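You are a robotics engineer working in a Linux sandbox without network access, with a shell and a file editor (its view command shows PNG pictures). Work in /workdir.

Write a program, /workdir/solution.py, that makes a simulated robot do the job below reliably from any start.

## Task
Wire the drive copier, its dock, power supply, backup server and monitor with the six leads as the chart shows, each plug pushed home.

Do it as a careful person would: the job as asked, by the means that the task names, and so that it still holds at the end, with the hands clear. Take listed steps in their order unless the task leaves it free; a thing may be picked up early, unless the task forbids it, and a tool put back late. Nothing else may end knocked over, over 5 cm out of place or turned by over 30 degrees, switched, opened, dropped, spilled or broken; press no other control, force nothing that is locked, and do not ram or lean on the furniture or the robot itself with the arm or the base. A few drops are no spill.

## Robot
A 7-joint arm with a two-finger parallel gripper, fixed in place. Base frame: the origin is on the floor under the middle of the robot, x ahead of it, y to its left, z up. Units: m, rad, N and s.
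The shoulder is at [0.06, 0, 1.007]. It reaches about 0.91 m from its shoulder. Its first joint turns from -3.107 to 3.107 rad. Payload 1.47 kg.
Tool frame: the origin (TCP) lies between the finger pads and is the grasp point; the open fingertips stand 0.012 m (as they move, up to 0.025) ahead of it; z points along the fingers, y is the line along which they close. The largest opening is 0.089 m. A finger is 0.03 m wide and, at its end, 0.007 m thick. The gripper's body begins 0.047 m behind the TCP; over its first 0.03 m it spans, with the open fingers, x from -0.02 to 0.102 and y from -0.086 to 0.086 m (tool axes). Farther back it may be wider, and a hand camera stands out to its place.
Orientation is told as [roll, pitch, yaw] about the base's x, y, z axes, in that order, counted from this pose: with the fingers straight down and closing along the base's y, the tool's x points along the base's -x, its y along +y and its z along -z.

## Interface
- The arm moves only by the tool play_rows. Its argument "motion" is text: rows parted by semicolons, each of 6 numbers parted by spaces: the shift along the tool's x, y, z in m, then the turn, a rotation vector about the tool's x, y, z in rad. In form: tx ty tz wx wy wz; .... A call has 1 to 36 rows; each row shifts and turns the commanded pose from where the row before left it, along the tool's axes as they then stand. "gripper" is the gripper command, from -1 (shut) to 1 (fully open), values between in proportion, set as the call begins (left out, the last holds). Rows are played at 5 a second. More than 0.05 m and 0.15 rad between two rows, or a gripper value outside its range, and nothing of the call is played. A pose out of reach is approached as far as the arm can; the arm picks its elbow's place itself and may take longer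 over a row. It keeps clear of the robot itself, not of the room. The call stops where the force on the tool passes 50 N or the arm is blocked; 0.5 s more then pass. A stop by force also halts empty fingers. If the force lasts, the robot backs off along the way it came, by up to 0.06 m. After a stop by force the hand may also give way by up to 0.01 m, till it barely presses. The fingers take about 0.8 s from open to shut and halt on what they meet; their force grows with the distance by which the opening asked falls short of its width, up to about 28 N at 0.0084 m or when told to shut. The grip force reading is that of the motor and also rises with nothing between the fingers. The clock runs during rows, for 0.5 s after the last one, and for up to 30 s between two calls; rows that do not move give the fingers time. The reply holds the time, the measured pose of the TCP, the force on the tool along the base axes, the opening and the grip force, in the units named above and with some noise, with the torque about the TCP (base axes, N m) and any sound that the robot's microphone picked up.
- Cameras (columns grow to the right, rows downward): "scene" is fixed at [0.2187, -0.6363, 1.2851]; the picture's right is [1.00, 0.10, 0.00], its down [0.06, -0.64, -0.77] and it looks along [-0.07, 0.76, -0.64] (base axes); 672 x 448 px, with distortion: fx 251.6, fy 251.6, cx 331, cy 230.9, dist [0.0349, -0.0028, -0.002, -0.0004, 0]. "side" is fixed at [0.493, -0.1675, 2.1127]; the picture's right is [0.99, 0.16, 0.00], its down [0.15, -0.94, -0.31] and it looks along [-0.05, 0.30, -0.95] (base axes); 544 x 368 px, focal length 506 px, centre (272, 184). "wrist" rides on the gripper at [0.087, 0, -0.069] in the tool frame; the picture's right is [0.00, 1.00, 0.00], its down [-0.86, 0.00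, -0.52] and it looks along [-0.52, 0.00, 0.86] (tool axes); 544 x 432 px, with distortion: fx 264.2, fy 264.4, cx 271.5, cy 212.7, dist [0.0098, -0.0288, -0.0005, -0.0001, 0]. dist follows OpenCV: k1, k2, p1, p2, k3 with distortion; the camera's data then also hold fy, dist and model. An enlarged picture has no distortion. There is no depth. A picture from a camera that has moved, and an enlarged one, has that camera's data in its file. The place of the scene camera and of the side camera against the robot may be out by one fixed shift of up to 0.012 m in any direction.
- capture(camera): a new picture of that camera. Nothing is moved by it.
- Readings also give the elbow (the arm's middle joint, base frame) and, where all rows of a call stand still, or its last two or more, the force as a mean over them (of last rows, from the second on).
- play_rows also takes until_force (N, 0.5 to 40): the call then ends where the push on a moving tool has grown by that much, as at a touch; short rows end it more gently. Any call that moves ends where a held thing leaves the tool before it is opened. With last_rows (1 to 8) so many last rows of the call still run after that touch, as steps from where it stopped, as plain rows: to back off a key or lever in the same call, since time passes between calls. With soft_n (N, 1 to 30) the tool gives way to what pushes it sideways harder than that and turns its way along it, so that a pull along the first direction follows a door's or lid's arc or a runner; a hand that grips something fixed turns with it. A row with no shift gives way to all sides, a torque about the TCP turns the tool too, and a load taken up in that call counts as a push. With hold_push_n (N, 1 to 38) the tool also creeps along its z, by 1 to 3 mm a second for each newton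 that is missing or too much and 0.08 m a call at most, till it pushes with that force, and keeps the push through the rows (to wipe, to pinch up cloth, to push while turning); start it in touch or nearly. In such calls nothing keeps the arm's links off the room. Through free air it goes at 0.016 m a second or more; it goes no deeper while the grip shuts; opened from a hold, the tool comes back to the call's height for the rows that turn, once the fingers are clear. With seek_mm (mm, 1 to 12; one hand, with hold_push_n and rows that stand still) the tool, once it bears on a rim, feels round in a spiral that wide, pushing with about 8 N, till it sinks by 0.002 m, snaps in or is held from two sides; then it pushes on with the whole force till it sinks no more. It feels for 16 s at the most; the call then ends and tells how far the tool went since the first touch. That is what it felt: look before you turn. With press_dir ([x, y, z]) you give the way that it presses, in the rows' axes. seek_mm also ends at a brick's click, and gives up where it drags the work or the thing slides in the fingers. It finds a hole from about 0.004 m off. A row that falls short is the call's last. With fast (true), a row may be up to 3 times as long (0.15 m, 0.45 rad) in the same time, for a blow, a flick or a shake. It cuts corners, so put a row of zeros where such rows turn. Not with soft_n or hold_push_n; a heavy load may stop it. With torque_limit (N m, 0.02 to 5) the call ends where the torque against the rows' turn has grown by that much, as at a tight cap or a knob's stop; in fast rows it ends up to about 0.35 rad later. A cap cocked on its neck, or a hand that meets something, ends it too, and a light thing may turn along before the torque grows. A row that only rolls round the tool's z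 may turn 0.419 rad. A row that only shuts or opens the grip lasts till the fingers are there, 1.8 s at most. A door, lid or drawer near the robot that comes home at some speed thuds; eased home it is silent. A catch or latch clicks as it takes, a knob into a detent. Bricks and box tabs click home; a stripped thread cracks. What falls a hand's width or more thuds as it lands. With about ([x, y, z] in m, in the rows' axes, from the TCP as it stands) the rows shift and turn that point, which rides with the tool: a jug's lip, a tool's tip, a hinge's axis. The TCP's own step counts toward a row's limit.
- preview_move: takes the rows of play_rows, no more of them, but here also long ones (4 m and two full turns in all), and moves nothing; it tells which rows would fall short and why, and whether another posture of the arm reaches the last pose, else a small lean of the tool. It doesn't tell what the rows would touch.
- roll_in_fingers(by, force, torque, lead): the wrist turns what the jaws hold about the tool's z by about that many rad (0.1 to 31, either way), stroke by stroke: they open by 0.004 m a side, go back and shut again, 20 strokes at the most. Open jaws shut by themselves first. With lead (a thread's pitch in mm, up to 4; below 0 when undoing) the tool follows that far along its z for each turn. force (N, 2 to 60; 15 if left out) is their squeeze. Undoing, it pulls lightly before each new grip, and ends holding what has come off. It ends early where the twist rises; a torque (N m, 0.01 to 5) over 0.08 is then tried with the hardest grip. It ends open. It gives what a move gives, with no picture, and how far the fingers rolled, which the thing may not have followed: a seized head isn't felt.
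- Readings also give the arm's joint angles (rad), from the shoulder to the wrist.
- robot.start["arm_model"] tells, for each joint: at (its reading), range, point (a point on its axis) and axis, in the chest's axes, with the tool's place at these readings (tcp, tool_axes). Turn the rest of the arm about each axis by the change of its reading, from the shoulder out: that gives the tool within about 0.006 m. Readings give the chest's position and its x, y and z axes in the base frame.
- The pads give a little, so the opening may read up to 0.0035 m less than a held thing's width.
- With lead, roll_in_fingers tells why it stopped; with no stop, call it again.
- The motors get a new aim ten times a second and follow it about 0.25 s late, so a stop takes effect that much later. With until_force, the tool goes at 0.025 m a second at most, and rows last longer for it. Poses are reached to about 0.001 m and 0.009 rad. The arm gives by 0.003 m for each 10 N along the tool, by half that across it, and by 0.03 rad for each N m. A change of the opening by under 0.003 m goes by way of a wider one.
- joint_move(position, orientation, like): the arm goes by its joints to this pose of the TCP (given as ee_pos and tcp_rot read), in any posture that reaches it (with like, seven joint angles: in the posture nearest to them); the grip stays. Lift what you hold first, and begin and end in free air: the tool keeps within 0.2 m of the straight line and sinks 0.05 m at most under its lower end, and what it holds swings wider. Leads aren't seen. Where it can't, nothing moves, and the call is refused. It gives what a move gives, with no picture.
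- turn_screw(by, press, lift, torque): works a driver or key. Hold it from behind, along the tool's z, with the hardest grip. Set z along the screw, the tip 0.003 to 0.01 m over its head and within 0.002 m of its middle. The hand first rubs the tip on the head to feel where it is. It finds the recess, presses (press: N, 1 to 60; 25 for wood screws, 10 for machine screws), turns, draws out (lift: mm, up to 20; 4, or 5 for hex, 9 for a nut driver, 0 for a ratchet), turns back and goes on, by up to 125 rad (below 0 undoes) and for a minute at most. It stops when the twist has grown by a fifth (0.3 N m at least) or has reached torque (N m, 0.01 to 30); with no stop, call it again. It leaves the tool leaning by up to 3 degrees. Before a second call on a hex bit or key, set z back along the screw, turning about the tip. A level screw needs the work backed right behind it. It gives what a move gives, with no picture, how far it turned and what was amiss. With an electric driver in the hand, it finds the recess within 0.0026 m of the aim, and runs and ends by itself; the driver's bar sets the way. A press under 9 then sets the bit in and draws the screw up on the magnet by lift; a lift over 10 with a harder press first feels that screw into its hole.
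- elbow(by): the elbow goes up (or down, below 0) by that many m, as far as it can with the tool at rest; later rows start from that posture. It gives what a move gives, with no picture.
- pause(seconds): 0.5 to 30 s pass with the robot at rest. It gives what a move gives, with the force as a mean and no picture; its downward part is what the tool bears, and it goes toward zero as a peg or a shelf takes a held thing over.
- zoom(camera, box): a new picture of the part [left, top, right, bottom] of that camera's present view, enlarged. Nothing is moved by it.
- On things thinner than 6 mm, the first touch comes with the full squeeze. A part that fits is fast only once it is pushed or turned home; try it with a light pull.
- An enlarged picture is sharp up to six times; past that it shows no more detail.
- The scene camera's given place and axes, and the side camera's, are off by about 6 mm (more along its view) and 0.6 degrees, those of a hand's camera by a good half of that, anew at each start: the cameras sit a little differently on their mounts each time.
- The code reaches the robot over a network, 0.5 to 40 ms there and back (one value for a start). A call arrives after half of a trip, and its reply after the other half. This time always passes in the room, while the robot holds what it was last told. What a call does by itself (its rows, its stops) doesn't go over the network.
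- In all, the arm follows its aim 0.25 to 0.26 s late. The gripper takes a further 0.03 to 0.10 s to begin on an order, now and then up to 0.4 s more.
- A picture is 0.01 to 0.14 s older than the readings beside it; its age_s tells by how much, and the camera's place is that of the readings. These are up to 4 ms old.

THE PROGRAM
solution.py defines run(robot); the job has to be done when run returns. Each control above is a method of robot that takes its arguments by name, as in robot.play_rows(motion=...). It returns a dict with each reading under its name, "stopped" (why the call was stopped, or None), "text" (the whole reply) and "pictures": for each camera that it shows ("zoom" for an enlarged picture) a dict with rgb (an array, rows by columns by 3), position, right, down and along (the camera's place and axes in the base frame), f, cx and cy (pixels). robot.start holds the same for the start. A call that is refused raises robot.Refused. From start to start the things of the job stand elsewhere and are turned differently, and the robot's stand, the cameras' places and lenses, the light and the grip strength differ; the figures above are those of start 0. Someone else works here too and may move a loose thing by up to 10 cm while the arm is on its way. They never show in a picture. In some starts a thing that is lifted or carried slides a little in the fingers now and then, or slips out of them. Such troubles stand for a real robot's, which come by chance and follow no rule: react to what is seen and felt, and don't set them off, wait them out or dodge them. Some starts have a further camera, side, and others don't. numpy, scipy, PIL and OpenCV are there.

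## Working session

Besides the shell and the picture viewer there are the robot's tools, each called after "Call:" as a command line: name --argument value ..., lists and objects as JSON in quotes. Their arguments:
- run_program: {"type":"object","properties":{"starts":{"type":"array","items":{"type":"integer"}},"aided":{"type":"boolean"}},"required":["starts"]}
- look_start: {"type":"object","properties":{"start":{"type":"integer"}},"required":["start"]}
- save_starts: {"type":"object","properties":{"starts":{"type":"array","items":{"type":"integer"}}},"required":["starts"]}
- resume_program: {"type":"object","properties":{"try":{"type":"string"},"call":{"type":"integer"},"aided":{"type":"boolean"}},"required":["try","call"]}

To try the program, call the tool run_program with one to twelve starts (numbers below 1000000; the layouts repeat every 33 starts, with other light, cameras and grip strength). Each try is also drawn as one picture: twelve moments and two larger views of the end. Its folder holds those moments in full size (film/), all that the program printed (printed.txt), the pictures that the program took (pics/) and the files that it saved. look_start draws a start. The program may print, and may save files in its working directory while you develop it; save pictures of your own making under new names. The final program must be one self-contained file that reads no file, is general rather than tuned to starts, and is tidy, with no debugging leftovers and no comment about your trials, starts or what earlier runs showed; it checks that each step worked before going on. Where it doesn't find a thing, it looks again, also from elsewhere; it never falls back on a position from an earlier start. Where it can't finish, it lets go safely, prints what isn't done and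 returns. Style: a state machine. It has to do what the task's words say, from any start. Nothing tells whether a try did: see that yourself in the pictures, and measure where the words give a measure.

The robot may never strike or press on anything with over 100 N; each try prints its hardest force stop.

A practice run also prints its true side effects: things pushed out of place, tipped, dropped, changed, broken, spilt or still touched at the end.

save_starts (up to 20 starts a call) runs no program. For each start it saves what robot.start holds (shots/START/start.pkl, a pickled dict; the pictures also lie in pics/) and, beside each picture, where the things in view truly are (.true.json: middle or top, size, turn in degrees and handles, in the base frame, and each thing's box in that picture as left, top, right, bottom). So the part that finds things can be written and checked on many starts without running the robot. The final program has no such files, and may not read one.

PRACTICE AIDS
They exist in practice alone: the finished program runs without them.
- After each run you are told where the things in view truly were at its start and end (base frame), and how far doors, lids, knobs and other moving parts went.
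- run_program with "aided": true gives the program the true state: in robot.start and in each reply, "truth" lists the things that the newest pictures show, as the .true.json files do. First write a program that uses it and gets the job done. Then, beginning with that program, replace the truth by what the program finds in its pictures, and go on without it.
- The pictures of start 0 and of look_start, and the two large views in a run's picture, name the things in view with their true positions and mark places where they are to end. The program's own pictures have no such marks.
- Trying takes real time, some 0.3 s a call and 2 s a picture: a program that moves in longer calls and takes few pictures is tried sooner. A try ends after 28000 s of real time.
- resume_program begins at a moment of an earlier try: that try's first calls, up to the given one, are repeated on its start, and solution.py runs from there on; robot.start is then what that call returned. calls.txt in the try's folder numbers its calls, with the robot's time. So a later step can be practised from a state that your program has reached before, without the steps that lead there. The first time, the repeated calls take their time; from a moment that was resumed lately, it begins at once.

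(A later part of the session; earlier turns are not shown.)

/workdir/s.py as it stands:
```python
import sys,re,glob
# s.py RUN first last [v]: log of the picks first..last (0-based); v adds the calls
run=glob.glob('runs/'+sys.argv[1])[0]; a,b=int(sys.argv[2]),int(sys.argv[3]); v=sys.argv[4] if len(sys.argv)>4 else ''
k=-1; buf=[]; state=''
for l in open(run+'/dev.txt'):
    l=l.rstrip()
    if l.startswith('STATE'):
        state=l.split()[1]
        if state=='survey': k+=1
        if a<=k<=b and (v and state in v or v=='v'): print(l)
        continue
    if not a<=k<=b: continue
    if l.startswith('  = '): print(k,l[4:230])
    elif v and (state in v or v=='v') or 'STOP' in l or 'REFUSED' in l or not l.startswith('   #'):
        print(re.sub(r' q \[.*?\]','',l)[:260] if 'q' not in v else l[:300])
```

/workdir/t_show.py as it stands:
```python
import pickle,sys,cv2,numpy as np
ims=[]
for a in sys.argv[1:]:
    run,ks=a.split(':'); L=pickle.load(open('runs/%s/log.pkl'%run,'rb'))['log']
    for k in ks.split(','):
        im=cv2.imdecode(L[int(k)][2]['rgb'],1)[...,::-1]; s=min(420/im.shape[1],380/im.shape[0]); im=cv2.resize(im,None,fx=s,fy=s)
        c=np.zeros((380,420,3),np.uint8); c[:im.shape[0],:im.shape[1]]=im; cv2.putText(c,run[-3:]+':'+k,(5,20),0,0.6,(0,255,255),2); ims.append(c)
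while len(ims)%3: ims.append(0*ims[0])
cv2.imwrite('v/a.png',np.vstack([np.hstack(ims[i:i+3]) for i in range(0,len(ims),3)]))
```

Call:
run_program --starts '[143,144,145,146,147,148,149,150,151,152,153,154]'

```text
start 143: the program ran to its end; ended at 1420 s after 806 calls; force stops 0; side effects: none; picture: runs/029_start143/film.png
truly, at the start (base frame, m): red lead middle [0.268, 0.361, 0.743]; red plug middle [0.149, 0.47, 0.745], turned 39.0 degrees; red plug middle [0.19, 0.503, 0.745], turned 38.0 degrees; green lead middle [0.175, 0.456, 0.742]; green plug middle [0.065, 0.574, 0.745], turned 34.0 degrees; green plug middle [0.108, 0.603, 0.745], turned 33.0 degrees; white lead middle [0.417, 0.195, 0.743]; white plug middle [0.373, 0.288, 0.746], turned 11.0 degrees; white plug middle [0.424, 0.298, 0.746], turned 11.0 degrees; black lead middle [0.429, 0.11, 0.748]; black plug middle [0.329, 0.13, 0.746], turned 65.0 degrees; black plug middle [0.351, 0.177, 0.746], turned 65.0 degrees; yellow lead middle [0.683, 0.034, 0.743]; yellow plug middle [0.578, 0.09, 0.746], turned 49.0 degrees; yellow plug middle [0.612, 0.13, 0.746], turned 49.0 degrees; purple lead middle [0.57, -0.02, 0.743]
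truly, at the end (base frame, m): red lead middle [0.258, 0.402, 0.765]; red plug middle [0.183, 0.614, 0.774], turned -44.0 degrees; red plug middle [0.449, 0.346, 0.773], turned -50.0 degrees; green lead middle [0.283, 0.396, 0.76]; green plug middle [0.218, 0.579, 0.774], turned -45.0 degrees; green plug middle [0.486, 0.31, 0.773], turned -46.0 degrees; white lead middle [0.235, 0.517, 0.764]; white plug middle [0.254, 0.543, 0.773], turned -135.0 degrees; white plug middle [0.316, 0.481, 0.774], turned -46.0 degrees; black lead middle [0.32, 0.341, 0.757]; black plug middle [0.354, 0.443, 0.774], turned -45.0 degrees; black plug middle [0.416, 0.381, 0.773], turned -45.0 degrees; yellow lead middle [0.505, 0.139, 0.757]; yellow plug middle [0.524, 0.276, 0.774], turned -45.0 degrees; yellow plug middle [0.637, 0.163, 0.774], turned -45.0 degrees; purple lead middle [0.562, 0.074, 0.756]
12 F 0pC.. 3rC. 5wL. 7rkp+ 8rC... 12yC.. 15gkpkpkpkp~Bx. 17gT. V

start 144: the program ran to its end; ended at 1294 s after 837 calls; force stops 0; side effects: none; picture: runs/029_start144/film.png
truly, at the start (base frame, m): red lead middle [0.434, 0.36, 0.742]; red plug middle [0.303, 0.456, 0.745], turned 45.0 degrees; red plug middle [0.34, 0.492, 0.745], turned 45.0 degrees; green lead middle [0.343, 0.26, 0.742]; green plug middle [0.215, 0.329, 0.745], turned 75.0 degrees; green plug middle [0.228, 0.379, 0.745], turned 75.0 degrees; white lead middle [0.566, 0.222, 0.743]; white plug middle [0.472, 0.264, 0.746], turned 52.0 degrees; white plug middle [0.504, 0.305, 0.746], turned 52.0 degrees; black lead middle [0.599, -0.04, 0.743]; black plug middle [0.525, 0.01, 0.746], turned 17.0 degrees; black plug middle [0.575, 0.025, 0.746], turned 17.0 degrees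; yellow lead middle [0.775, -0.059, 0.743]; yellow plug middle [0.693, 0.027, 0.746], turned 34.0 degrees; yellow plug middle [0.737, 0.055, 0.746], turned 30.0 degrees; purple lead middle [0.745, -0.173, 0.743]
truly, at the end (base frame, m): red lead middle [0.406, 0.308, 0.755]; red plug middle [0.36, 0.508, 0.774], turned -45.0 degrees; red plug middle [0.627, 0.24, 0.773], turned -48.0 degrees; green lead middle [0.438, 0.256, 0.754]; green plug middle [0.395, 0.473, 0.774], turned -45.0 degrees; green plug middle [0.664, 0.204, 0.774], turned -45.0 degrees; white lead middle [0.42, 0.324, 0.761]; white plug middle [0.43, 0.437, 0.774], turned -45.0 degrees; white plug middle [0.493, 0.375, 0.774], turned -45.0 degrees; black lead middle [0.531, 0.233, 0.767]; black plug middle [0.531, 0.337, 0.774], turned -46.0 degrees; black plug middle [0.593, 0.275, 0.774], turned -45.0 degrees; yellow lead middle [0.682, 0.034, 0.756]; yellow plug middle [0.7, 0.17, 0.774], turned -45.0 degrees; yellow plug middle [0.813, 0.057, 0.773], turned -45.0 degrees; purple lead middle [0.734, -0.031, 0.758]
12 F 0rL.. 3wC 4wx 5wC.... 10pL... 14yC. VRkR V 17pC... V

start 145: the program ran to its end; ended at 1039 s after 667 calls; force stops 0; side effects: none; picture: runs/029_start145/film.png
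truly, at the start (base frame, m): red lead middle [0.302, 0.314, 0.742]; red plug middle [0.2, 0.439, 0.745], turned 30.0 degrees; red plug middle [0.245, 0.466, 0.745], turned 30.0 degrees; green lead middle [0.193, 0.386, 0.742]; green plug middle [0.099, 0.479, 0.745], turned 74.0 degrees; green plug middle [0.113, 0.529, 0.745], turned 74.0 degrees; white lead middle [0.527, 0.192, 0.743]; white plug middle [0.425, 0.186, 0.746], turned 79.0 degrees; white plug middle [0.435, 0.237, 0.746], turned 79.0 degrees; black lead middle [0.359, 0.093, 0.743]; black plug middle [0.286, 0.165, 0.746], turned 31.0 degrees; black plug middle [0.331, 0.191, 0.746], turned 31.0 degrees; yellow lead middle [0.69, 0.068, 0.743]; yellow plug middle [0.578, 0.101, 0.746], turned 66.0 degrees; yellow plug middle [0.598, 0.147, 0.746], turned 67.0 degrees; purple lead middle [0.574, -0.142, 0.742]
truly, at the end (base frame, m): red lead middle [0.312, 0.369, 0.759]; red plug middle [0.218, 0.579, 0.773], turned -44.0 degrees; red plug middle [0.487, 0.31, 0.774], turned -45.0 degrees; green lead middle [0.297, 0.323, 0.752]; green plug middle [0.253, 0.543, 0.774], turned -45.0 degrees; green plug middle [0.522, 0.275, 0.773], turned -45.0 degrees; white lead middle [0.27, 0.417, 0.764]; white plug middle [0.289, 0.508, 0.774], turned -44.0 degrees; white plug middle [0.351, 0.446, 0.774], turned -45.0 degrees; black lead middle [0.353, 0.307, 0.758]; black plug middle [0.389, 0.408, 0.774], turned -45.0 degrees; black plug middle [0.452, 0.346, 0.774], turned -45.0 degrees; yellow lead middle [0.536, 0.108, 0.757]; yellow plug middle [0.559, 0.241, 0.774], turned -45.0 degrees; yellow plug middle [0.672, 0.128, 0.774], turned -45.0 degrees; purple lead middle [0.591, 0.043, 0.758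]
12 F. 1rC....... 9yC... 13yC. V. V

start 146: the program ran to its end; ended at 978 s after 597 calls; force stops 0; side effects: none; picture: runs/029_start146/film.png
truly, at the start (base frame, m): red lead middle [0.268, 0.483, 0.743]; red plug middle [0.126, 0.548, 0.745], turned 66.0 degrees; red plug middle [0.147, 0.595, 0.745], turned 66.0 degrees; green lead middle [0.214, 0.385, 0.742]; green plug middle [0.054, 0.403, 0.745], turned 74.0 degrees; green plug middle [0.068, 0.453, 0.745], turned 74.0 degrees; white lead middle [0.498, 0.112, 0.744]; white plug middle [0.411, 0.166, 0.746], turned 43.0 degrees; white plug middle [0.45, 0.203, 0.746], turned 43.0 degrees; black lead middle [0.409, 0.158, 0.743]; black plug middle [0.328, 0.221, 0.746], turned 38.0 degrees; black plug middle [0.369, 0.253, 0.746], turned 38.0 degrees; yellow lead middle [0.654, 0.035, 0.744]; yellow plug middle [0.578, 0.1, 0.746], turned 61.0 degrees; yellow plug middle [0.603, 0.146, 0.746], turned 61.0 degrees; purple lead middle [0.724, -0.092, 0.743]
truly, at the end (base frame, m): red lead middle [0.313, 0.383, 0.754]; red plug middle [0.218, 0.579, 0.773], turned 135.0 degrees; red plug middle [0.487, 0.31, 0.774], turned -45.0 degrees; green lead middle [0.338, 0.356, 0.77]; green plug middle [0.254, 0.543, 0.774], turned -45.0 degrees; green plug middle [0.522, 0.275, 0.774], turned -45.0 degrees; white lead middle [0.274, 0.42, 0.763]; white plug middle [0.289, 0.508, 0.775], turned -45.0 degrees; white plug middle [0.351, 0.446, 0.774], turned -45.0 degrees; black lead middle [0.355, 0.306, 0.758]; black plug middle [0.389, 0.408, 0.774], turned -45.0 degrees; black plug middle [0.452, 0.346, 0.774], turned -45.0 degrees; yellow lead middle [0.53, 0.12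, 0.755]; yellow plug middle [0.559, 0.241, 0.774], turned -45.0 degrees; yellow plug middle [0.672, 0.127, 0.774], turned -45.0 degrees; purple lead middle [0.598, 0.038, 0.756]
12 F.. 2rL.... 7yL.. 10bC.... V

start 147: the program ran to its end; ended at 1147 s after 702 calls; force stops 0; side effects: none; picture: runs/029_start147/film.png
truly, at the start (base frame, m): red lead middle [0.475, -0.168, 0.742]; red plug middle [0.438, -0.01, 0.745], turned 4.0 degrees; red plug middle [0.49, -0.007, 0.745], turned 4.0 degrees; green lead middle [0.351, -0.11, 0.742]; green plug middle [0.304, 0.045, 0.745], turned 8.0 degrees; green plug middle [0.355, 0.052, 0.745], turned 8.0 degrees; white lead middle [0.407, -0.434, 0.743]; white plug middle [0.371, -0.338, 0.746], turned 6.0 degrees; white plug middle [0.422, -0.333, 0.746], turned 6.0 degrees; black lead middle [0.28, -0.399, 0.743]; black plug middle [0.275, -0.297, 0.746], turned -11.0 degrees; black plug middle [0.326, -0.307, 0.746], turned -11.0 degrees; yellow lead middle [0.47, -0.66, 0.743]; yellow plug middle [0.411, -0.566, 0.746], turned 33.0 degrees; yellow plug middle [0.455, -0.538, 0.746], turned 33.0 degrees; purple lead middle [0.34, -0.696, 0.743]
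truly, at the end (base frame, m): red lead middle [0.428, -0.107, 0.761]; red plug middle [0.513, 0.105, 0.774], turned -89.0 degrees; red plug middle [0.513, -0.275, 0.773], turned -91.0 degrees; green lead middle [0.415, -0.13, 0.77]; green plug middle [0.513, 0.055, 0.773], turned -90.0 degrees; green plug middle [0.513, -0.325, 0.773], turned -90.0 degrees; white lead middle [0.44, -0.042, 0.756]; white plug middle [0.514, 0.005, 0.774], turned -91.0 degrees; white plug middle [0.514, -0.083, 0.774], turned -90.0 degrees; black lead middle [0.417, -0.189, 0.761]; black plug middle [0.514, -0.137, 0.774], turned -90.0 degrees; black plug middle [0.514, -0.225, 0.774], turned -90.0 degrees; yellow lead middle [0.406, -0.453, 0.755]; yellow plug middle [0.516, -0.375, 0.773], turned -89.0 degrees; yellow plug middle [0.516, -0.535, 0.774], turned -90.0 degrees; purple lead middle [0.398, -0.545, 0.755]
12 F 0rC... 4wC 5wC. 7pL.... 12yL. 14yC... V

start 148: the program ran to its end; ended at 1076 s after 680 calls; force stops 0; side effects: none; picture: runs/029_start148/film.png
truly, at the start (base frame, m): red lead middle [0.358, 0.43, 0.742]; red plug middle [0.243, 0.501, 0.745], turned 83.0 degrees; red plug middle [0.249, 0.553, 0.745], turned 83.0 degrees; green lead middle [0.162, 0.461, 0.742]; green plug middle [0.092, 0.607, 0.745], turned 16.0 degrees; green plug middle [0.142, 0.621, 0.745], turned 16.0 degrees; white lead middle [0.539, 0.257, 0.743]; white plug middle [0.44, 0.28, 0.746], turned 62.0 degrees; white plug middle [0.464, 0.326, 0.746], turned 62.0 degrees; black lead middle [0.474, 0.164, 0.743]; black plug middle [0.378, 0.2, 0.746], turned 55.0 degrees; black plug middle [0.408, 0.242, 0.746], turned 55.0 degrees; yellow lead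 middle [0.695, 0.113, 0.743]; yellow plug middle [0.586, 0.154, 0.746], turned 62.0 degrees; yellow plug middle [0.61, 0.2, 0.746], turned 62.0 degrees; purple lead middle [0.604, -0.073, 0.743]
truly, at the end (base frame, m): red lead middle [0.275, 0.444, 0.752]; red plug middle [0.218, 0.65, 0.774], turned -45.0 degrees; red plug middle [0.487, 0.381, 0.773], turned -46.0 degrees; green lead middle [0.301, 0.391, 0.753]; green plug middle [0.253, 0.614, 0.773], turned -45.0 degrees; green plug middle [0.522, 0.345, 0.773], turned -45.0 degrees; white lead middle [0.281, 0.549, 0.755]; white plug middle [0.289, 0.579, 0.774], turned -45.0 degrees; white plug middle [0.351, 0.517, 0.774], turned -46.0 degrees; black lead middle [0.356, 0.376, 0.757]; black plug middle [0.389, 0.478, 0.774], turned -45.0 degrees; black plug middle [0.451, 0.416, 0.773], turned -45.0 degrees; yellow lead middle [0.54, 0.176, 0.756]; yellow plug middle [0.559, 0.311, 0.774], turned -45.0 degrees; yellow plug middle [0.672, 0.198, 0.774], turned -45.0 degrees; purple lead middle [0.599, 0.107, 0.756]
12 F 0rL... 4wL..... 10yL. 12yC 13yL... V

start 149: the program ran to its end; ended at 1039 s after 646 calls; force stops 0; side effects: none; picture: runs/029_start149/film.png
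truly, at the start (base frame, m): red lead middle [0.3, 0.388, 0.742]; red plug middle [0.18, 0.501, 0.745], turned 10.0 degrees; red plug middle [0.231, 0.511, 0.745], turned 10.0 degrees; green lead middle [0.287, 0.309, 0.742]; green plug middle [0.149, 0.394, 0.745], turned 49.0 degrees; green plug middle [0.183, 0.434, 0.745], turned 49.0 degrees; white lead middle [0.558, 0.098, 0.743]; white plug middle [0.521, 0.194, 0.746], turned 7.0 degrees; white plug middle [0.573, 0.2, 0.746], turned 7.0 degrees; black lead middle [0.416, 0.095, 0.743]; black plug middle [0.366, 0.185, 0.746], turned 15.0 degrees; black plug middle [0.417, 0.198, 0.746], turned 15.0 degrees; yellow lead middle [0.706, 0.009, 0.743]; yellow plug middle [0.615, 0.087, 0.746], turned 36.0 degrees; yellow plug middle [0.657, 0.118, 0.746], turned 36.0 degrees; purple lead middle [0.683, -0.105, 0.743]
truly, at the end (base frame, m): red lead middle [0.367, 0.411, 0.756]; red plug middle [0.254, 0.614, 0.774], turned -45.0 degrees; red plug middle [0.521, 0.346, 0.775], turned -49.0 degrees; green lead middle [0.335, 0.357, 0.753]; green plug middle [0.289, 0.579, 0.773], turned -45.0 degrees; green plug middle [0.558, 0.31, 0.774], turned -45.0 degrees; white lead middle [0.285, 0.48, 0.766]; white plug middle [0.324, 0.544, 0.774], turned 135.0 degrees; white plug middle [0.386, 0.481, 0.774], turned -45.0 degrees; black lead middle [0.389, 0.342, 0.759]; black plug middle [0.425, 0.443, 0.774], turned -45.0 degrees; black plug middle [0.487, 0.381, 0.774], turned -45.0 degrees; yellow lead middle [0.577, 0.139, 0.757]; yellow plug middle [0.594, 0.276, 0.774], turned -45.0 degrees; yellow plug middle [0.708, 0.163, 0.774], turned -45.0 degrees; purple lead middle [0.633, 0.074, 0.755]
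12 F. 1r~L 2r~Bx 3rC......... 13g~L 14gBx.. V

start 150: the program ran to its end; ended at 964 s after 601 calls; force stops 0; side effects: none; picture: runs/029_start150/film.png
truly, at the start (base frame, m): red lead middle [0.343, 0.287, 0.745]; red plug middle [0.244, 0.404, 0.745], turned 43.0 degrees; red plug middle [0.277, 0.44, 0.745], turned 24.0 degrees; green lead middle [0.287, 0.227, 0.742]; green plug middle [0.171, 0.341, 0.745], turned 37.0 degrees; green plug middle [0.213, 0.369, 0.745], turned 31.0 degrees; white lead middle [0.534, 0.188, 0.743]; white plug middle [0.432, 0.197, 0.746], turned 71.0 degrees; white plug middle [0.449, 0.246, 0.746], turned 71.0 degrees; black lead middle [0.566, 0.061, 0.743]; black plug middle [0.476, 0.11, 0.746], turned 47.0 degrees; black plug middle [0.512, 0.148, 0.746], turned 47.0 degrees; yellow lead middle [0.711, -0.086, 0.743]; yellow plug middle [0.665, 0.024, 0.746], turned 10.0 degrees; yellow plug middle [0.716, 0.033, 0.746], turned 10.0 degrees; purple lead middle [0.65, -0.184, 0.743]
truly, at the end (base frame, m): red lead middle [0.31, 0.314, 0.752]; red plug middle [0.254, 0.543, 0.773], turned -44.0 degrees; red plug middle [0.522, 0.275, 0.774], turned -45.0 degrees; green lead middle [0.335, 0.285, 0.755]; green plug middle [0.289, 0.508, 0.773], turned -45.0 degrees; green plug middle [0.557, 0.239, 0.774], turned -46.0 degrees; white lead middle [0.296, 0.367, 0.757]; white plug middle [0.324, 0.473, 0.774], turned -45.0 degrees; white plug middle [0.387, 0.411, 0.774], turned -45.0 degrees; black lead middle [0.392, 0.269, 0.756]; black plug middle [0.425, 0.372, 0.774], turned -45.0 degrees; black plug middle [0.487, 0.31, 0.773], turned -45.0 degrees; yellow lead middle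 [0.575, 0.07, 0.756]; yellow plug middle [0.594, 0.205, 0.774], turned -45.0 degrees; yellow plug middle [0.708, 0.092, 0.774], turned -45.0 degrees; purple lead middle [0.633, 0.003, 0.755]
12 F........ 8wC... 12gBx 13gppp+ V

start 151: the program ran to its end; ended at 1027 s after 662 calls; force stops 0; side effects: none; picture: runs/029_start151/film.png
truly, at the start (base frame, m): red lead middle [0.38, 0.472, 0.742]; red plug middle [0.229, 0.531, 0.745], turned 59.0 degrees; red plug middle [0.255, 0.575, 0.745], turned 60.0 degrees; green lead middle [0.169, 0.394, 0.74]; green plug middle [0.09, 0.535, 0.745], turned 20.0 degrees; green plug middle [0.139, 0.553, 0.745], turned 20.0 degrees; white lead middle [0.55, 0.188, 0.763]; white plug middle [0.507, 0.244, 0.746], turned 16.0 degrees; white plug middle [0.557, 0.258, 0.746], turned 16.0 degrees; black lead middle [0.484, 0.25, 0.743]; black plug middle [0.432, 0.312, 0.746], turned 52.0 degrees; black plug middle [0.464, 0.353, 0.746], turned 52.0 degrees; yellow lead middle [0.696, 0.071, 0.743]; yellow plug middle [0.624, 0.167, 0.746], turned 24.0 degrees; yellow plug middle [0.672, 0.188, 0.746], turned 24.0 degrees; purple lead middle [0.653, -0.027, 0.743]
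truly, at the end (base frame, m): red lead middle [0.399, 0.477, 0.754]; red plug middle [0.289, 0.649, 0.773], turned -45.0 degrees; red plug middle [0.557, 0.38, 0.773], turned -45.0 degrees; green lead middle [0.372, 0.392, 0.753]; green plug middle [0.324, 0.614, 0.774], turned -45.0 degrees; green plug middle [0.593, 0.346, 0.774], turned -45.0 degrees; white lead middle [0.336, 0.507, 0.778]; white plug middle [0.36, 0.579, 0.774], turned 157.0 degrees; white plug middle [0.422, 0.517, 0.774], turned -45.0 degrees; black lead middle [0.43, 0.443, 0.771]; black plug middle [0.46, 0.478, 0.774], turned -45.0 degrees; black plug middle [0.522, 0.416, 0.774], turned -45.0 degrees; yellow lead middle [0.613, 0.173, 0.758]; yellow plug middle [0.63, 0.311, 0.775], turned -43.0 degrees; yellow plug middle [0.743, 0.198, 0.774], turned -45.0 degrees; purple lead middle [0.668, 0.11, 0.755]
12 F... 3bC. 5rBx..... 11yC... VR V

start 152: the program ran to its end; ended at 946 s after 604 calls; force stops 0; side effects: none; picture: runs/029_start152/film.png
truly, at the start (base frame, m): red lead middle [0.317, 0.367, 0.742]; red plug middle [0.19, 0.468, 0.745], turned 42.0 degrees; red plug middle [0.229, 0.502, 0.745], turned 42.0 degrees; green lead middle [0.302, 0.28, 0.742]; green plug middle [0.159, 0.356, 0.745], turned 53.0 degrees; green plug middle [0.191, 0.397, 0.745], turned 53.0 degrees; white lead middle [0.52, 0.149, 0.743]; white plug middle [0.439, 0.212, 0.746], turned 38.0 degrees; white plug middle [0.48, 0.243, 0.746], turned 38.0 degrees; black lead middle [0.425, -0.02, 0.742]; black plug middle [0.387, 0.075, 0.746], turned 7.0 degrees; black plug middle [0.438, 0.082, 0.746], turned 7.0 degrees; yellow lead middle [0.684, -0.001,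 0.743]; yellow plug middle [0.578, 0.053, 0.746], turned 50.0 degrees; yellow plug middle [0.611, 0.094, 0.746], turned 50.0 degrees; purple lead middle [0.653, -0.073, 0.743]
truly, at the end (base frame, m): red lead middle [0.334, 0.377, 0.758]; red plug middle [0.253, 0.543, 0.773], turned -45.0 degrees; red plug middle [0.522, 0.275, 0.774], turned -45.0 degrees; green lead middle [0.347, 0.297, 0.758]; green plug middle [0.289, 0.508, 0.774], turned -45.0 degrees; green plug middle [0.558, 0.239, 0.774], turned -45.0 degrees; white lead middle [0.303, 0.434, 0.755]; white plug middle [0.325, 0.473, 0.774], turned -44.0 degrees; white plug middle [0.386, 0.411, 0.774], turned -45.0 degrees; black lead middle [0.399, 0.264, 0.756]; black plug middle [0.425, 0.372, 0.773], turned -43.0 degrees; black plug middle [0.487, 0.31, 0.774], turned -44.0 degrees; yellow lead middle [0.577, 0.068, 0.757]; yellow plug middle [0.594, 0.205, 0.774], turned -45.0 degrees; yellow plug middle [0.708, 0.092, 0.774], turned -45.0 degrees; purple lead middle [0.633, 0.003, 0.756]
12 F.. 2rL......... 12yC. V

start 153: the program ran to its end; ended at 1024 s after 656 calls; force stops 0; side effects: none; picture: runs/029_start153/film.png
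truly, at the start (base frame, m): red lead middle [0.262, 0.428, 0.742]; red plug middle [0.151, 0.517, 0.745], turned 72.0 degrees; red plug middle [0.166, 0.567, 0.745], turned 72.0 degrees; green lead middle [0.225, 0.331, 0.742]; green plug middle [0.115, 0.404, 0.745], turned 83.0 degrees; green plug middle [0.121, 0.456, 0.745], turned 83.0 degrees; white lead middle [0.491, 0.215, 0.743]; white plug middle [0.406, 0.272, 0.746], turned 41.0 degrees; white plug middle [0.445, 0.307, 0.746], turned 41.0 degrees; black lead middle [0.359, 0.239, 0.743]; black plug middle [0.28, 0.304, 0.746], turned 36.0 degrees; black plug middle [0.322, 0.335, 0.746], turned 36.0 degrees; yellow lead middle [0.675, -0.002, 0.743]; yellow plug middle [0.571, 0.056, 0.746], turned 48.0 degrees; yellow plug middle [0.606, 0.095, 0.746], turned 48.0 degrees; purple lead middle [0.541, -0.146, 0.738]
truly, at the end (base frame, m): red lead middle [0.307, 0.397, 0.768]; red plug middle [0.218, 0.579, 0.774], turned -45.0 degrees; red plug middle [0.487, 0.31, 0.774], turned -46.0 degrees; green lead middle [0.313, 0.325, 0.753]; green plug middle [0.253, 0.543, 0.774], turned -45.0 degrees; green plug middle [0.522, 0.274, 0.774], turned -44.0 degrees; white lead middle [0.292, 0.402, 0.772]; white plug middle [0.289, 0.508, 0.774], turned 136.0 degrees; white plug middle [0.351, 0.446, 0.774], turned -45.0 degrees; black lead middle [0.355, 0.306, 0.758]; black plug middle [0.389, 0.408, 0.773], turned -45.0 degrees; black plug middle [0.452, 0.346, 0.774], turned -45.0 degrees; yellow lead middle [0.541, 0.104, 0.757]; yellow plug middle [0.559, 0.241, 0.774], turned -45.0 degrees; yellow plug middle [0.672, 0.128, 0.774], turned -45.0 degrees; purple lead middle [0.597, 0.039,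 0.755]
12 F.... 4bC. 6bC. 8rL...... V

start 154: the program ran to its end; ended at 944 s after 598 calls; force stops 0; side effects: none; picture: runs/029_start154/film.png
truly, at the start (base frame, m): red lead middle [0.233, 0.54, 0.743]; red plug middle [0.141, 0.643, 0.745], turned 63.0 degrees; red plug middle [0.164, 0.689, 0.745], turned 63.0 degrees; green lead middle [0.281, 0.389, 0.742]; green plug middle [0.159, 0.495, 0.745], turned 40.0 degrees; green plug middle [0.199, 0.528, 0.745], turned 40.0 degrees; white lead middle [0.498, 0.231, 0.743]; white plug middle [0.416, 0.259, 0.746], turned 77.0 degrees; white plug middle [0.427, 0.31, 0.746], turned 78.0 degrees; black lead middle [0.405, 0.164, 0.743]; black plug middle [0.31, 0.204, 0.746], turned 53.0 degrees; black plug middle [0.342, 0.245, 0.746], turned 53.0 degrees; yellow lead middle [0.666, 0.147, 0.743]; yellow plug middle [0.564, 0.204, 0.746], turned 52.0 degrees; yellow plug middle [0.596, 0.245, 0.746], turned 52.0 degrees; purple lead middle [0.599, -0.051, 0.743]
truly, at the end (base frame, m): red lead middle [0.294, 0.449, 0.752]; red plug middle [0.218, 0.649, 0.773], turned -44.0 degrees; red plug middle [0.487, 0.381, 0.774], turned -45.0 degrees; green lead middle [0.323, 0.418, 0.758]; green plug middle [0.253, 0.614, 0.773], turned -45.0 degrees; green plug middle [0.522, 0.346, 0.774], turned -47.0 degrees; white lead middle [0.316, 0.466, 0.771]; white plug middle [0.29, 0.578, 0.774], turned -42.0 degrees; white plug middle [0.352, 0.515, 0.774], turned -41.0 degrees; black lead middle [0.366, 0.37, 0.757]; black plug middle [0.39, 0.478, 0.774], turned -45.0 degrees; black plug middle [0.452, 0.416, 0.774], turned -45.0 degrees; yellow lead middle [0.539,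 0.176, 0.756]; yellow plug middle [0.559, 0.311, 0.774], turned -45.0 degrees; yellow plug middle [0.672, 0.198, 0.774], turned -45.0 degrees; purple lead middle [0.597, 0.11, 0.755]
12 F 0rL...... 7yC.... 12gC.. V
```

```bash
cd /workdir; ls -d runs/029_* | wc -l; grep -c "0.10 \* hand.axes" solution.py; cat > chk.sh <<'E'
for d in runs/$1*; do echo -n "${d:5} pops $(grep -c 'heard:.*pop' $d/dev.txt) lost $(grep -c 'left th' $d/dev.txt) thud $(grep -c 'thud' $d/dev.txt) short $(grep -c "robot's body" $d/dev.txt) | "; grep '= gaps' $d/dev.txt | tail -5 | sed 's/.*gaps //' | grep -oP ' -?\d+\.\d y-?\d+ f[\d.]+' | awk '{printf "%s ", $1}'; echo; done
E
bash chk.sh 029; rm -rf src_v6; cp -r src src_v6; grep "heard:.*pop" runs/029_*/dev.txt | cut -c1-200
```

```text
12
1
029_start143 pops 0 lost 0 thud 0 short 0 | 0.1 -0.9 0.1 -0.1 0.1 0.1 1.3 0.3 0.0 -0.3 0.1 -0.8 
029_start144 pops 1 lost 0 thud 0 short 0 | 0.5 -0.7 0.1 0.1 0.1 -0.0 0.9 0.1 0.0 0.1 0.1 2.4 
029_start145 pops 1 lost 0 thud 0 short 0 | -0.0 -0.2 -0.5 -0.2 -0.1 0.0 0.1 0.3 -0.1 -0.6 -0.0 0.6 
029_start146 pops 0 lost 0 thud 0 short 0 | 0.4 0.1 0.4 -0.2 -0.2 -0.2 0.4 -0.2 -0.2 -0.2 0.5 -0.0 
029_start147 pops 0 lost 0 thud 0 short 0 | 0.4 0.5 0.1 0.0 0.3 0.4 0.5 0.5 0.4 0.7 0.3 1.0 
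029_start148 pops 0 lost 0 thud 0 short 0 | 0.0 0.5 -0.2 -0.1 0.0 0.9 0.6 0.7 0.4 0.2 -0.0 0.3 
029_start149 pops 0 lost 0 thud 0 short 0 | -0.1 0.4 -0.0 -0.2 0.0 -0.2 0.6 -0.1 0.1 0.0 0.0 -0.5 
029_start150 pops 0 lost 0 thud 0 short 2 | -0.3 -0.2 -0.7 -0.6 -0.2 0.2 -0.3 -0.3 -0.3 -0.6 -0.3 -1.2 
029_start151 pops 0 lost 1 thud 0 short 0 | 0.4 0.1 0.1 0.5 0.8 0.4 1.3 0.3 1.0 0.4 0.6 0.2 
029_start152 pops 0 lost 0 thud 0 short 0 | 0.1 -0.7 -0.2 -0.2 0.5 -0.1 -0.1 -0.3 -0.1 0.1 -0.3 0.2 
029_start153 pops 0 lost 0 thud 0 short 0 | -0.7 -1.0 -0.4 -0.2 0.3 -0.2 -0.2 -0.1 -0.3 -0.4 -0.1 -0.1 
029_start154 pops 0 lost 0 thud 0 short 0 | 0.3 0.3 -0.0 -0.3 -0.4 -0.1 -0.1 0.2 -0.0 -0.1 -0.1 -1.4 
runs/029_start144/dev.txt:   #567 play_rows move<rise<swing_to<swing t 915.6 p [0.6535, -0.032, 0.9192] F [0.9, 0.3, -0.8] w 0.0153 q [-0.2  0.6  0.2  1.4  0.1  1.3 -2.2]  ['heard: pop']
runs/029_start145/dev.txt:   #546 play_rows move<rise<swing_to<swing t 891.2 p [0.5123, 0.0255, 0.9796] F [0.9, 0.3, -0.6] w 0.0147 q [ 0.5 -0.1 -0.2  2.2 -0.6  1.1  1.8]  ['heard: pop']
```

```bash
cd /workdir && ls runs/029_start144 runs/029_start144/film; python3 s.py 029_start144 14 22 | grep -v "loose" | cut -c1-220; grep -n "zoom look<plugs_at" runs/029_start144/dev.txt | tail -3
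```

```text
runs/029_start144:
calls.txt
dev.txt
film
film.png
log.pkl
pics
printed.txt
solution.py

runs/029_start144/film:
00_0s.png
01_35s.png
02_80s.png
03_117s.png
04_215s.png
05_300s.png
06_468s.png
07_642s.png
08_798s.png
09_932s.png
10_1148s.png
11_1294s.png
14 chose yellow (147.1 -119.2 7.0) yaw 76 pitch 0 roll 1 fit 0.76 ('copier', 'NETWORK')
14 by_body limit 4.3 tangle 1.00 False 0s
14 plug yellow (146.8 -119.5 7.0) yaw 77 pitch 1 roll -4 fit 0.80
14 plan tilt 15 skew 0 roll 0 flip 0 along 0 open 15 cost 0.0 pull at (184 -129) by (-31 -74)
   #560 play_rows move<grasp t 902.9 p [0.7129, -0.0076, 0.7682] F [-0.1, 1.6, 0.4] w 0.0151 STOP
   #563 play_rows move<pull_cable t 910.1 p [0.6525, -0.0319, 0.7849] F [2.5, 2.9, 0.0] w 0.0031 STOP
15 chose yellow (121.4 -176.6 7.0) yaw 73 pitch 0 roll -1 fit 0.96 ('copier', 'NETWORK')
15 plug yellow (121.5 -176.9 7.0) yaw 75 pitch 3 roll -1 fit 0.94
15 plan tilt 45 skew 0 roll 0 flip 0 along -10 open 25 cost 0.0 direct
15 inhand vs held: d (-0.5 0.0 -2.7) pitch 2.6 fit 0.88 w 14.6
   #599 play_rows press<push t 964.7 p [0.6898, 0.1582, 0.7976] F [0.1, -1.5, -0.5] w 0.0146 STOP ['the tool went since the first touch: [0.0094, 0.0085, 0.0025]', 'heard: snap', 'stopped in row 3: it sank and bears agai
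15 nose (1.1 0.5 0.3) -> release
16 gaps dock OLD 0.5 y1 f0.93 | POWER 0.0 y-0 f0.91
16 gaps supply DOCK -0.2 y-0 f0.90 | COPIER -0.1 y-1 f0.96
16 gaps copier POWER -0.1 y0 f0.93 | SOURCE 2.8 y-11 f0.95 | NETWORK -0.1 y-0 f0.96
16 gaps server NETWORK -0.4 y0 f0.95
16 gaps monitor SCREEN 1.7 y-10 f0.93
16 reseat ('monitor', 'SCREEN') purple (341.5 -15.3 34.0) yaw -10 pitch -1 roll 0 fit 0.93
16 rock from -0.4 False
16 reseat ('copier', 'SOURCE') red (-53.8 -16.5 34.1) yaw -11 pitch 2 roll -0 fit 0.95
16 gaps dock OLD 0.3 y1 f0.93 | POWER -0.0 y-0 f0.91
16 gaps supply DOCK -0.1 y0 f0.90 | COPIER -0.0 y-1 f0.96
16 gaps copier POWER 0.1 y2 f0.95 | SOURCE 1.0 y-1 f0.94 | NETWORK 0.0 y0 f0.97
16 gaps server NETWORK -0.4 y-0 f0.97
16 gaps monitor SCREEN 2.2 y0 f0.94
17 chose purple (89.2 -113.1 6.0) yaw 57 pitch 0 roll -0 fit 0.66 ('copier', 'SCREEN')
17 by_body limit 4.3 tangle 0.92 False 0s
17 plug purple (89.0 -113.5 6.8) yaw 57 pitch 1 roll 1 fit 0.80
17 plan tilt 15 skew 0 roll 0 flip 1 along 0 open 15 cost 0.0 pull at (152 -159) by (57 57)
   #704 play_rows move<grasp t 1095.5 p [0.6685, -0.0034, 0.7683] F [-0.6, 0.0, -0.8] w 0.0152 STOP
18 chose purple (145.5 -53.6 6.0) yaw 41 pitch 0 roll -0 fit 0.95 ('copier', 'SCREEN')
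18 plug purple (145.8 -54.2 7.7) yaw 41 pitch 0 roll 0 fit 0.93
18 plan tilt 45 skew 0 roll 0 flip 0 along -10 open 31 cost 0.1 direct
18 inhand vs held: d (0.2 0.0 -2.4) pitch -0.4 fit 0.93 w 21.3
   #742 play_rows press<push t 1156.3 p [0.7237, 0.1206, 0.8002] F [-1.8, -1.7, -0.2] w 0.0207 STOP ['the tool went since the first touch: [0.0077, 0.007, 0.0049]', 'heard: snap', 'stopped in row 3: it sank and bears aga
18 nose (0.9 0.3 0.8) -> release
19 chose green (-431.9 -198.8 6.0) yaw 120 pitch -0 roll 0 fit 0.92 ('copier', 'TARGET')
19 plug green (-431.7 -199.2 7.3) yaw 119 pitch -4 roll -0 fit 0.93
19 plan tilt 38 skew 0 roll 0 flip 0 along -11 open 27 cost 0.8 direct
19 inhand vs held: d (-0.7 0.0 -4.0) pitch 5.6 fit 0.99 w 16.7
   #776 play_rows press<push t 1218.5 p [0.6539, 0.193, 0.7983] F [-2.0, -1.1, 1.3] w 0.0167 STOP ['the tool went since the first touch: [0.0057, 0.0057, 0.0027]', 'heard: snap', 'stopped in row 3: it sank and bears agai
19 nose (1.2 0.5 0.5) -> release
20 chose green (-403.3 -244.5 6.0) yaw 105 pitch -0 roll -0 fit 0.90 ('dock', 'NEW')
20 plug green (-403.0 -244.8 7.1) yaw 105 pitch -4 roll -0 fit 0.93
20 plan tilt 38 skew 0 roll 0 flip 0 along -11 open 27 cost 0.8 direct
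20 inhand vs held: d (-0.1 0.0 -2.9) pitch 5.0 fit 0.95 w 17.3
   #810 play_rows press<push t 1270.6 p [0.3851, 0.4636, 0.7983] F [-0.4, -0.8, 0.0] w 0.0173 STOP ['the tool went since the first touch: [0.0079, 0.0065, 0.0025]', 'heard: snap', 'stopped in row 3: it sank and bears aga
20 nose (1.1 0.5 0.4) -> release
21 gaps dock OLD 0.5 y0 f0.91 | NEW -0.7 y0 f0.79 | POWER 0.1 y-0 f0.91
21 gaps supply DOCK 0.1 y0 f0.88 | COPIER 0.1 y-1 f0.96
21 gaps copier POWER -0.0 y0 f0.94 | SOURCE 0.9 y-3 f0.95 | TARGET 0.1 y-0 f0.93 | NETWORK 0.0 y-0 f0.97 | SCREEN 0.1 y2 f0.94
21 gaps server NETWORK 0.1 y-0 f0.97
21 gaps monitor SCREEN 2.4 y-1 f0.93
STORY 12 F 0rL 1rp+ 2rp+ 3wC 4wx 5wC 6wp+ 7wp+ 8bp+ 9bp+ 10pL 11pp+ 12pp+ 13yp+ 14yC 15yp+ VRkR V 17pC 18pp+ 19gp+ 20gp+ V
982:   #830 zoom look<plugs_at<_g<verify pic 179
985:   #833 zoom look<plugs_at<_g<verify pic 180
988:   #836 zoom look<plugs_at<_g<verify pic 181
```

```bash
cd /workdir && grep -n "reseat\|plugs_at" runs/029_start144/dev.txt | sed -n 16,60p | cut -c1-250 | grep -v "joint_move\|swing" | head -32; python3 t_show.py 029_start144:$(grep -oP "zoom look<plugs_at.*pic \K\d+" runs/029_start144/dev.txt | sed -n '10p;20p' | tr '\n' ',')181,179 029_start147:$(grep -oP "zoom look<plugs_at.*pic \K\d+" runs/029_start147/dev.txt | tail -1) 029_start145:$(grep -oP "zoom look<plugs_at.*pic \K\d+" runs/029_start145/dev.txt | tail -1)
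```

```text
746:   #631 play_rows move<reseat t 997.7 p [0.8816, -0.049, 0.7905] F [-0.2, 0.1, -0.3] w 0.0331 q [-0.6  1.4  0.9  1.1  0.   0.2 -1.2]  
747:   #632 play_rows reseat t 999.4 p [0.8817, -0.0505, 0.7904] F [0.3, -2.6, -1.0] w 0.0212 q [-0.6  1.4  0.9  1.1  0.   0.2 -1.2]  
748:   #633 play_rows move<reseat t 1001.3 p [0.8877, -0.0598, 0.7898] F [3.9, -3.6, 0.6] w 0.0208 q [-0.4  1.6  1.   0.4  0.   0.8 -1.4]  
749:   #634 play_rows press<reseat t 1002.0 p [0.8877, -0.0597, 0.79] F [0.3, -5.7, 0.5] w 0.0208 q [-0.4  1.6  1.   0.4  0.   0.8 -1.4]  ['out of reach, approached as far as the arm can: row 1 (row 1: the arm is stretched; short by 0.0 m and 0.0 rad
750:   #635 play_rows open<withdraw<reseat t 1004.0 p [0.8877, -0.0597, 0.79] F [-0.6, -0.5, -0.3] w 0.029 q [-0.4  1.6  1.   0.4  0.   0.8 -1.4]  
751:   #636 play_rows move<withdraw<reseat t 1006.4 p [0.8281, -0.1139, 0.8433] F [0.1, -0.6, -0.2] w 0.029 q [-0.9  1.3  1.   1.1  0.   0.6 -1.4]  
752:   #637 play_rows move<withdraw<reseat t 1007.1 p [0.8281, -0.1206, 0.8453] F [-0.3, 0.2, -0.3] w 0.029 q [-0.9  1.3  1.   1.1  0.   0.6 -1.4]  
753:  = reseat ('monitor', 'SCREEN') purple (341.5 -15.3 34.0) yaw -10 pitch -1 roll 0 fit 0.93
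754:STATE reseat #637 pic 131 real 1153
755:   #638 play_rows open<reseat t 1008.0 p [0.8281, -0.1205, 0.8452] F [0.1, 0.2, -0.3] w 0.029 q [-0.9  1.3  1.   1.1  0.   0.6 -1.4]  
759:   #642 play_rows move<reseat t 1017.0 p [0.6025, 0.2277, 0.7926] F [-0.2, 0.2, -1.0] w 0.029 q [-0.3  0.8  0.8  2.3  0.1 -0.6 -0.7]  
760:   #643 play_rows reseat t 1018.9 p [0.6025, 0.2274, 0.7926] F [0.4, -0.8, -0.9] w 0.0174 q [-0.3  0.8  0.8  2.3  0.1 -0.6 -0.7]  
761:   #644 play_rows move<reseat t 1020.7 p [0.6088, 0.2206, 0.7937] F [0.3, 0.5, 3.1] w 0.0174 q [-0.5  0.8  0.8  2.3 -0.1 -0.4 -0.8]  
762:   #645 play_rows press<reseat t 1022.8 p [0.6119, 0.2226, 0.7911] F [-14.9, -12.3, 4.8] w 0.0174 q [-0.5  0.8  0.8  2.3 -0.1 -0.4 -0.8]  
763:   #646 play_rows press<rock_home<_r<reseat t 1024.3 p [0.6125, 0.2232, 0.7899] F [-21.7, -18.4, 6.8] w 0.0167 q [-0.5  0.8  0.8  2.3 -0.1 -0.4 -0.8]  
764:   #647 play_rows press<rock_home<_r<reseat t 1029.0 p [0.6133, 0.224, 0.7888] F [-24.3, -19.1, 6.6] w 0.0173 q [-0.5  0.8  0.8  2.3 -0.1 -0.4 -0.7]  
766:   #648 play_rows open<withdraw<reseat t 1031.0 p [0.6131, 0.2239, 0.7888] F [0.5, -0.4, -0.7] w 0.0245 q [-0.5  0.8  0.8  2.3 -0.1 -0.4 -0.7]  
767:   #649 play_rows move<withdraw<reseat t 1033.3 p [0.5709, 0.1826, 0.8593] F [-0.2, 0.0, -0.1] w 0.0245 q [-0.9  0.6  1.1  2.5 -0.2 -0.3 -0.7]  
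768:   #650 play_rows move<withdraw<reseat t 1034.3 p [0.5625, 0.172, 0.8567] F [0.4, 0.2, -0.3] w 0.0245 q [-1.   0.6  1.1  2.5 -0.2 -0.3 -0.6]  
769:  = reseat ('copier', 'SOURCE') red (-53.8 -16.5 34.1) yaw -11 pitch 2 roll -0 fit 0.95
773:   #654 zoom look<plugs_at<_g<verify pic 131
774:   #655 zoom look<plugs_at<_g<verify pic 132
777:   #658 zoom look<plugs_at<_g<verify pic 133
778:   #659 zoom look<plugs_at<_g<verify pic 134
781:   #662 zoom look<plugs_at<_g<verify pic 135
782:   #663 zoom look<plugs_at<_g<verify pic 136
783:   #664 zoom look<plugs_at<_g<verify pic 137
784:   #665 zoom look<plugs_at<_g<verify pic 138
787:   #669 zoom look<plugs_at<_g<verify pic 139
791:   #673 zoom look<plugs_at<_g<verify pic 140
794:   #676 zoom look<plugs_at<_g<verify pic 141
969:   #817 zoom look<plugs_at<_g<verify pic 170
```

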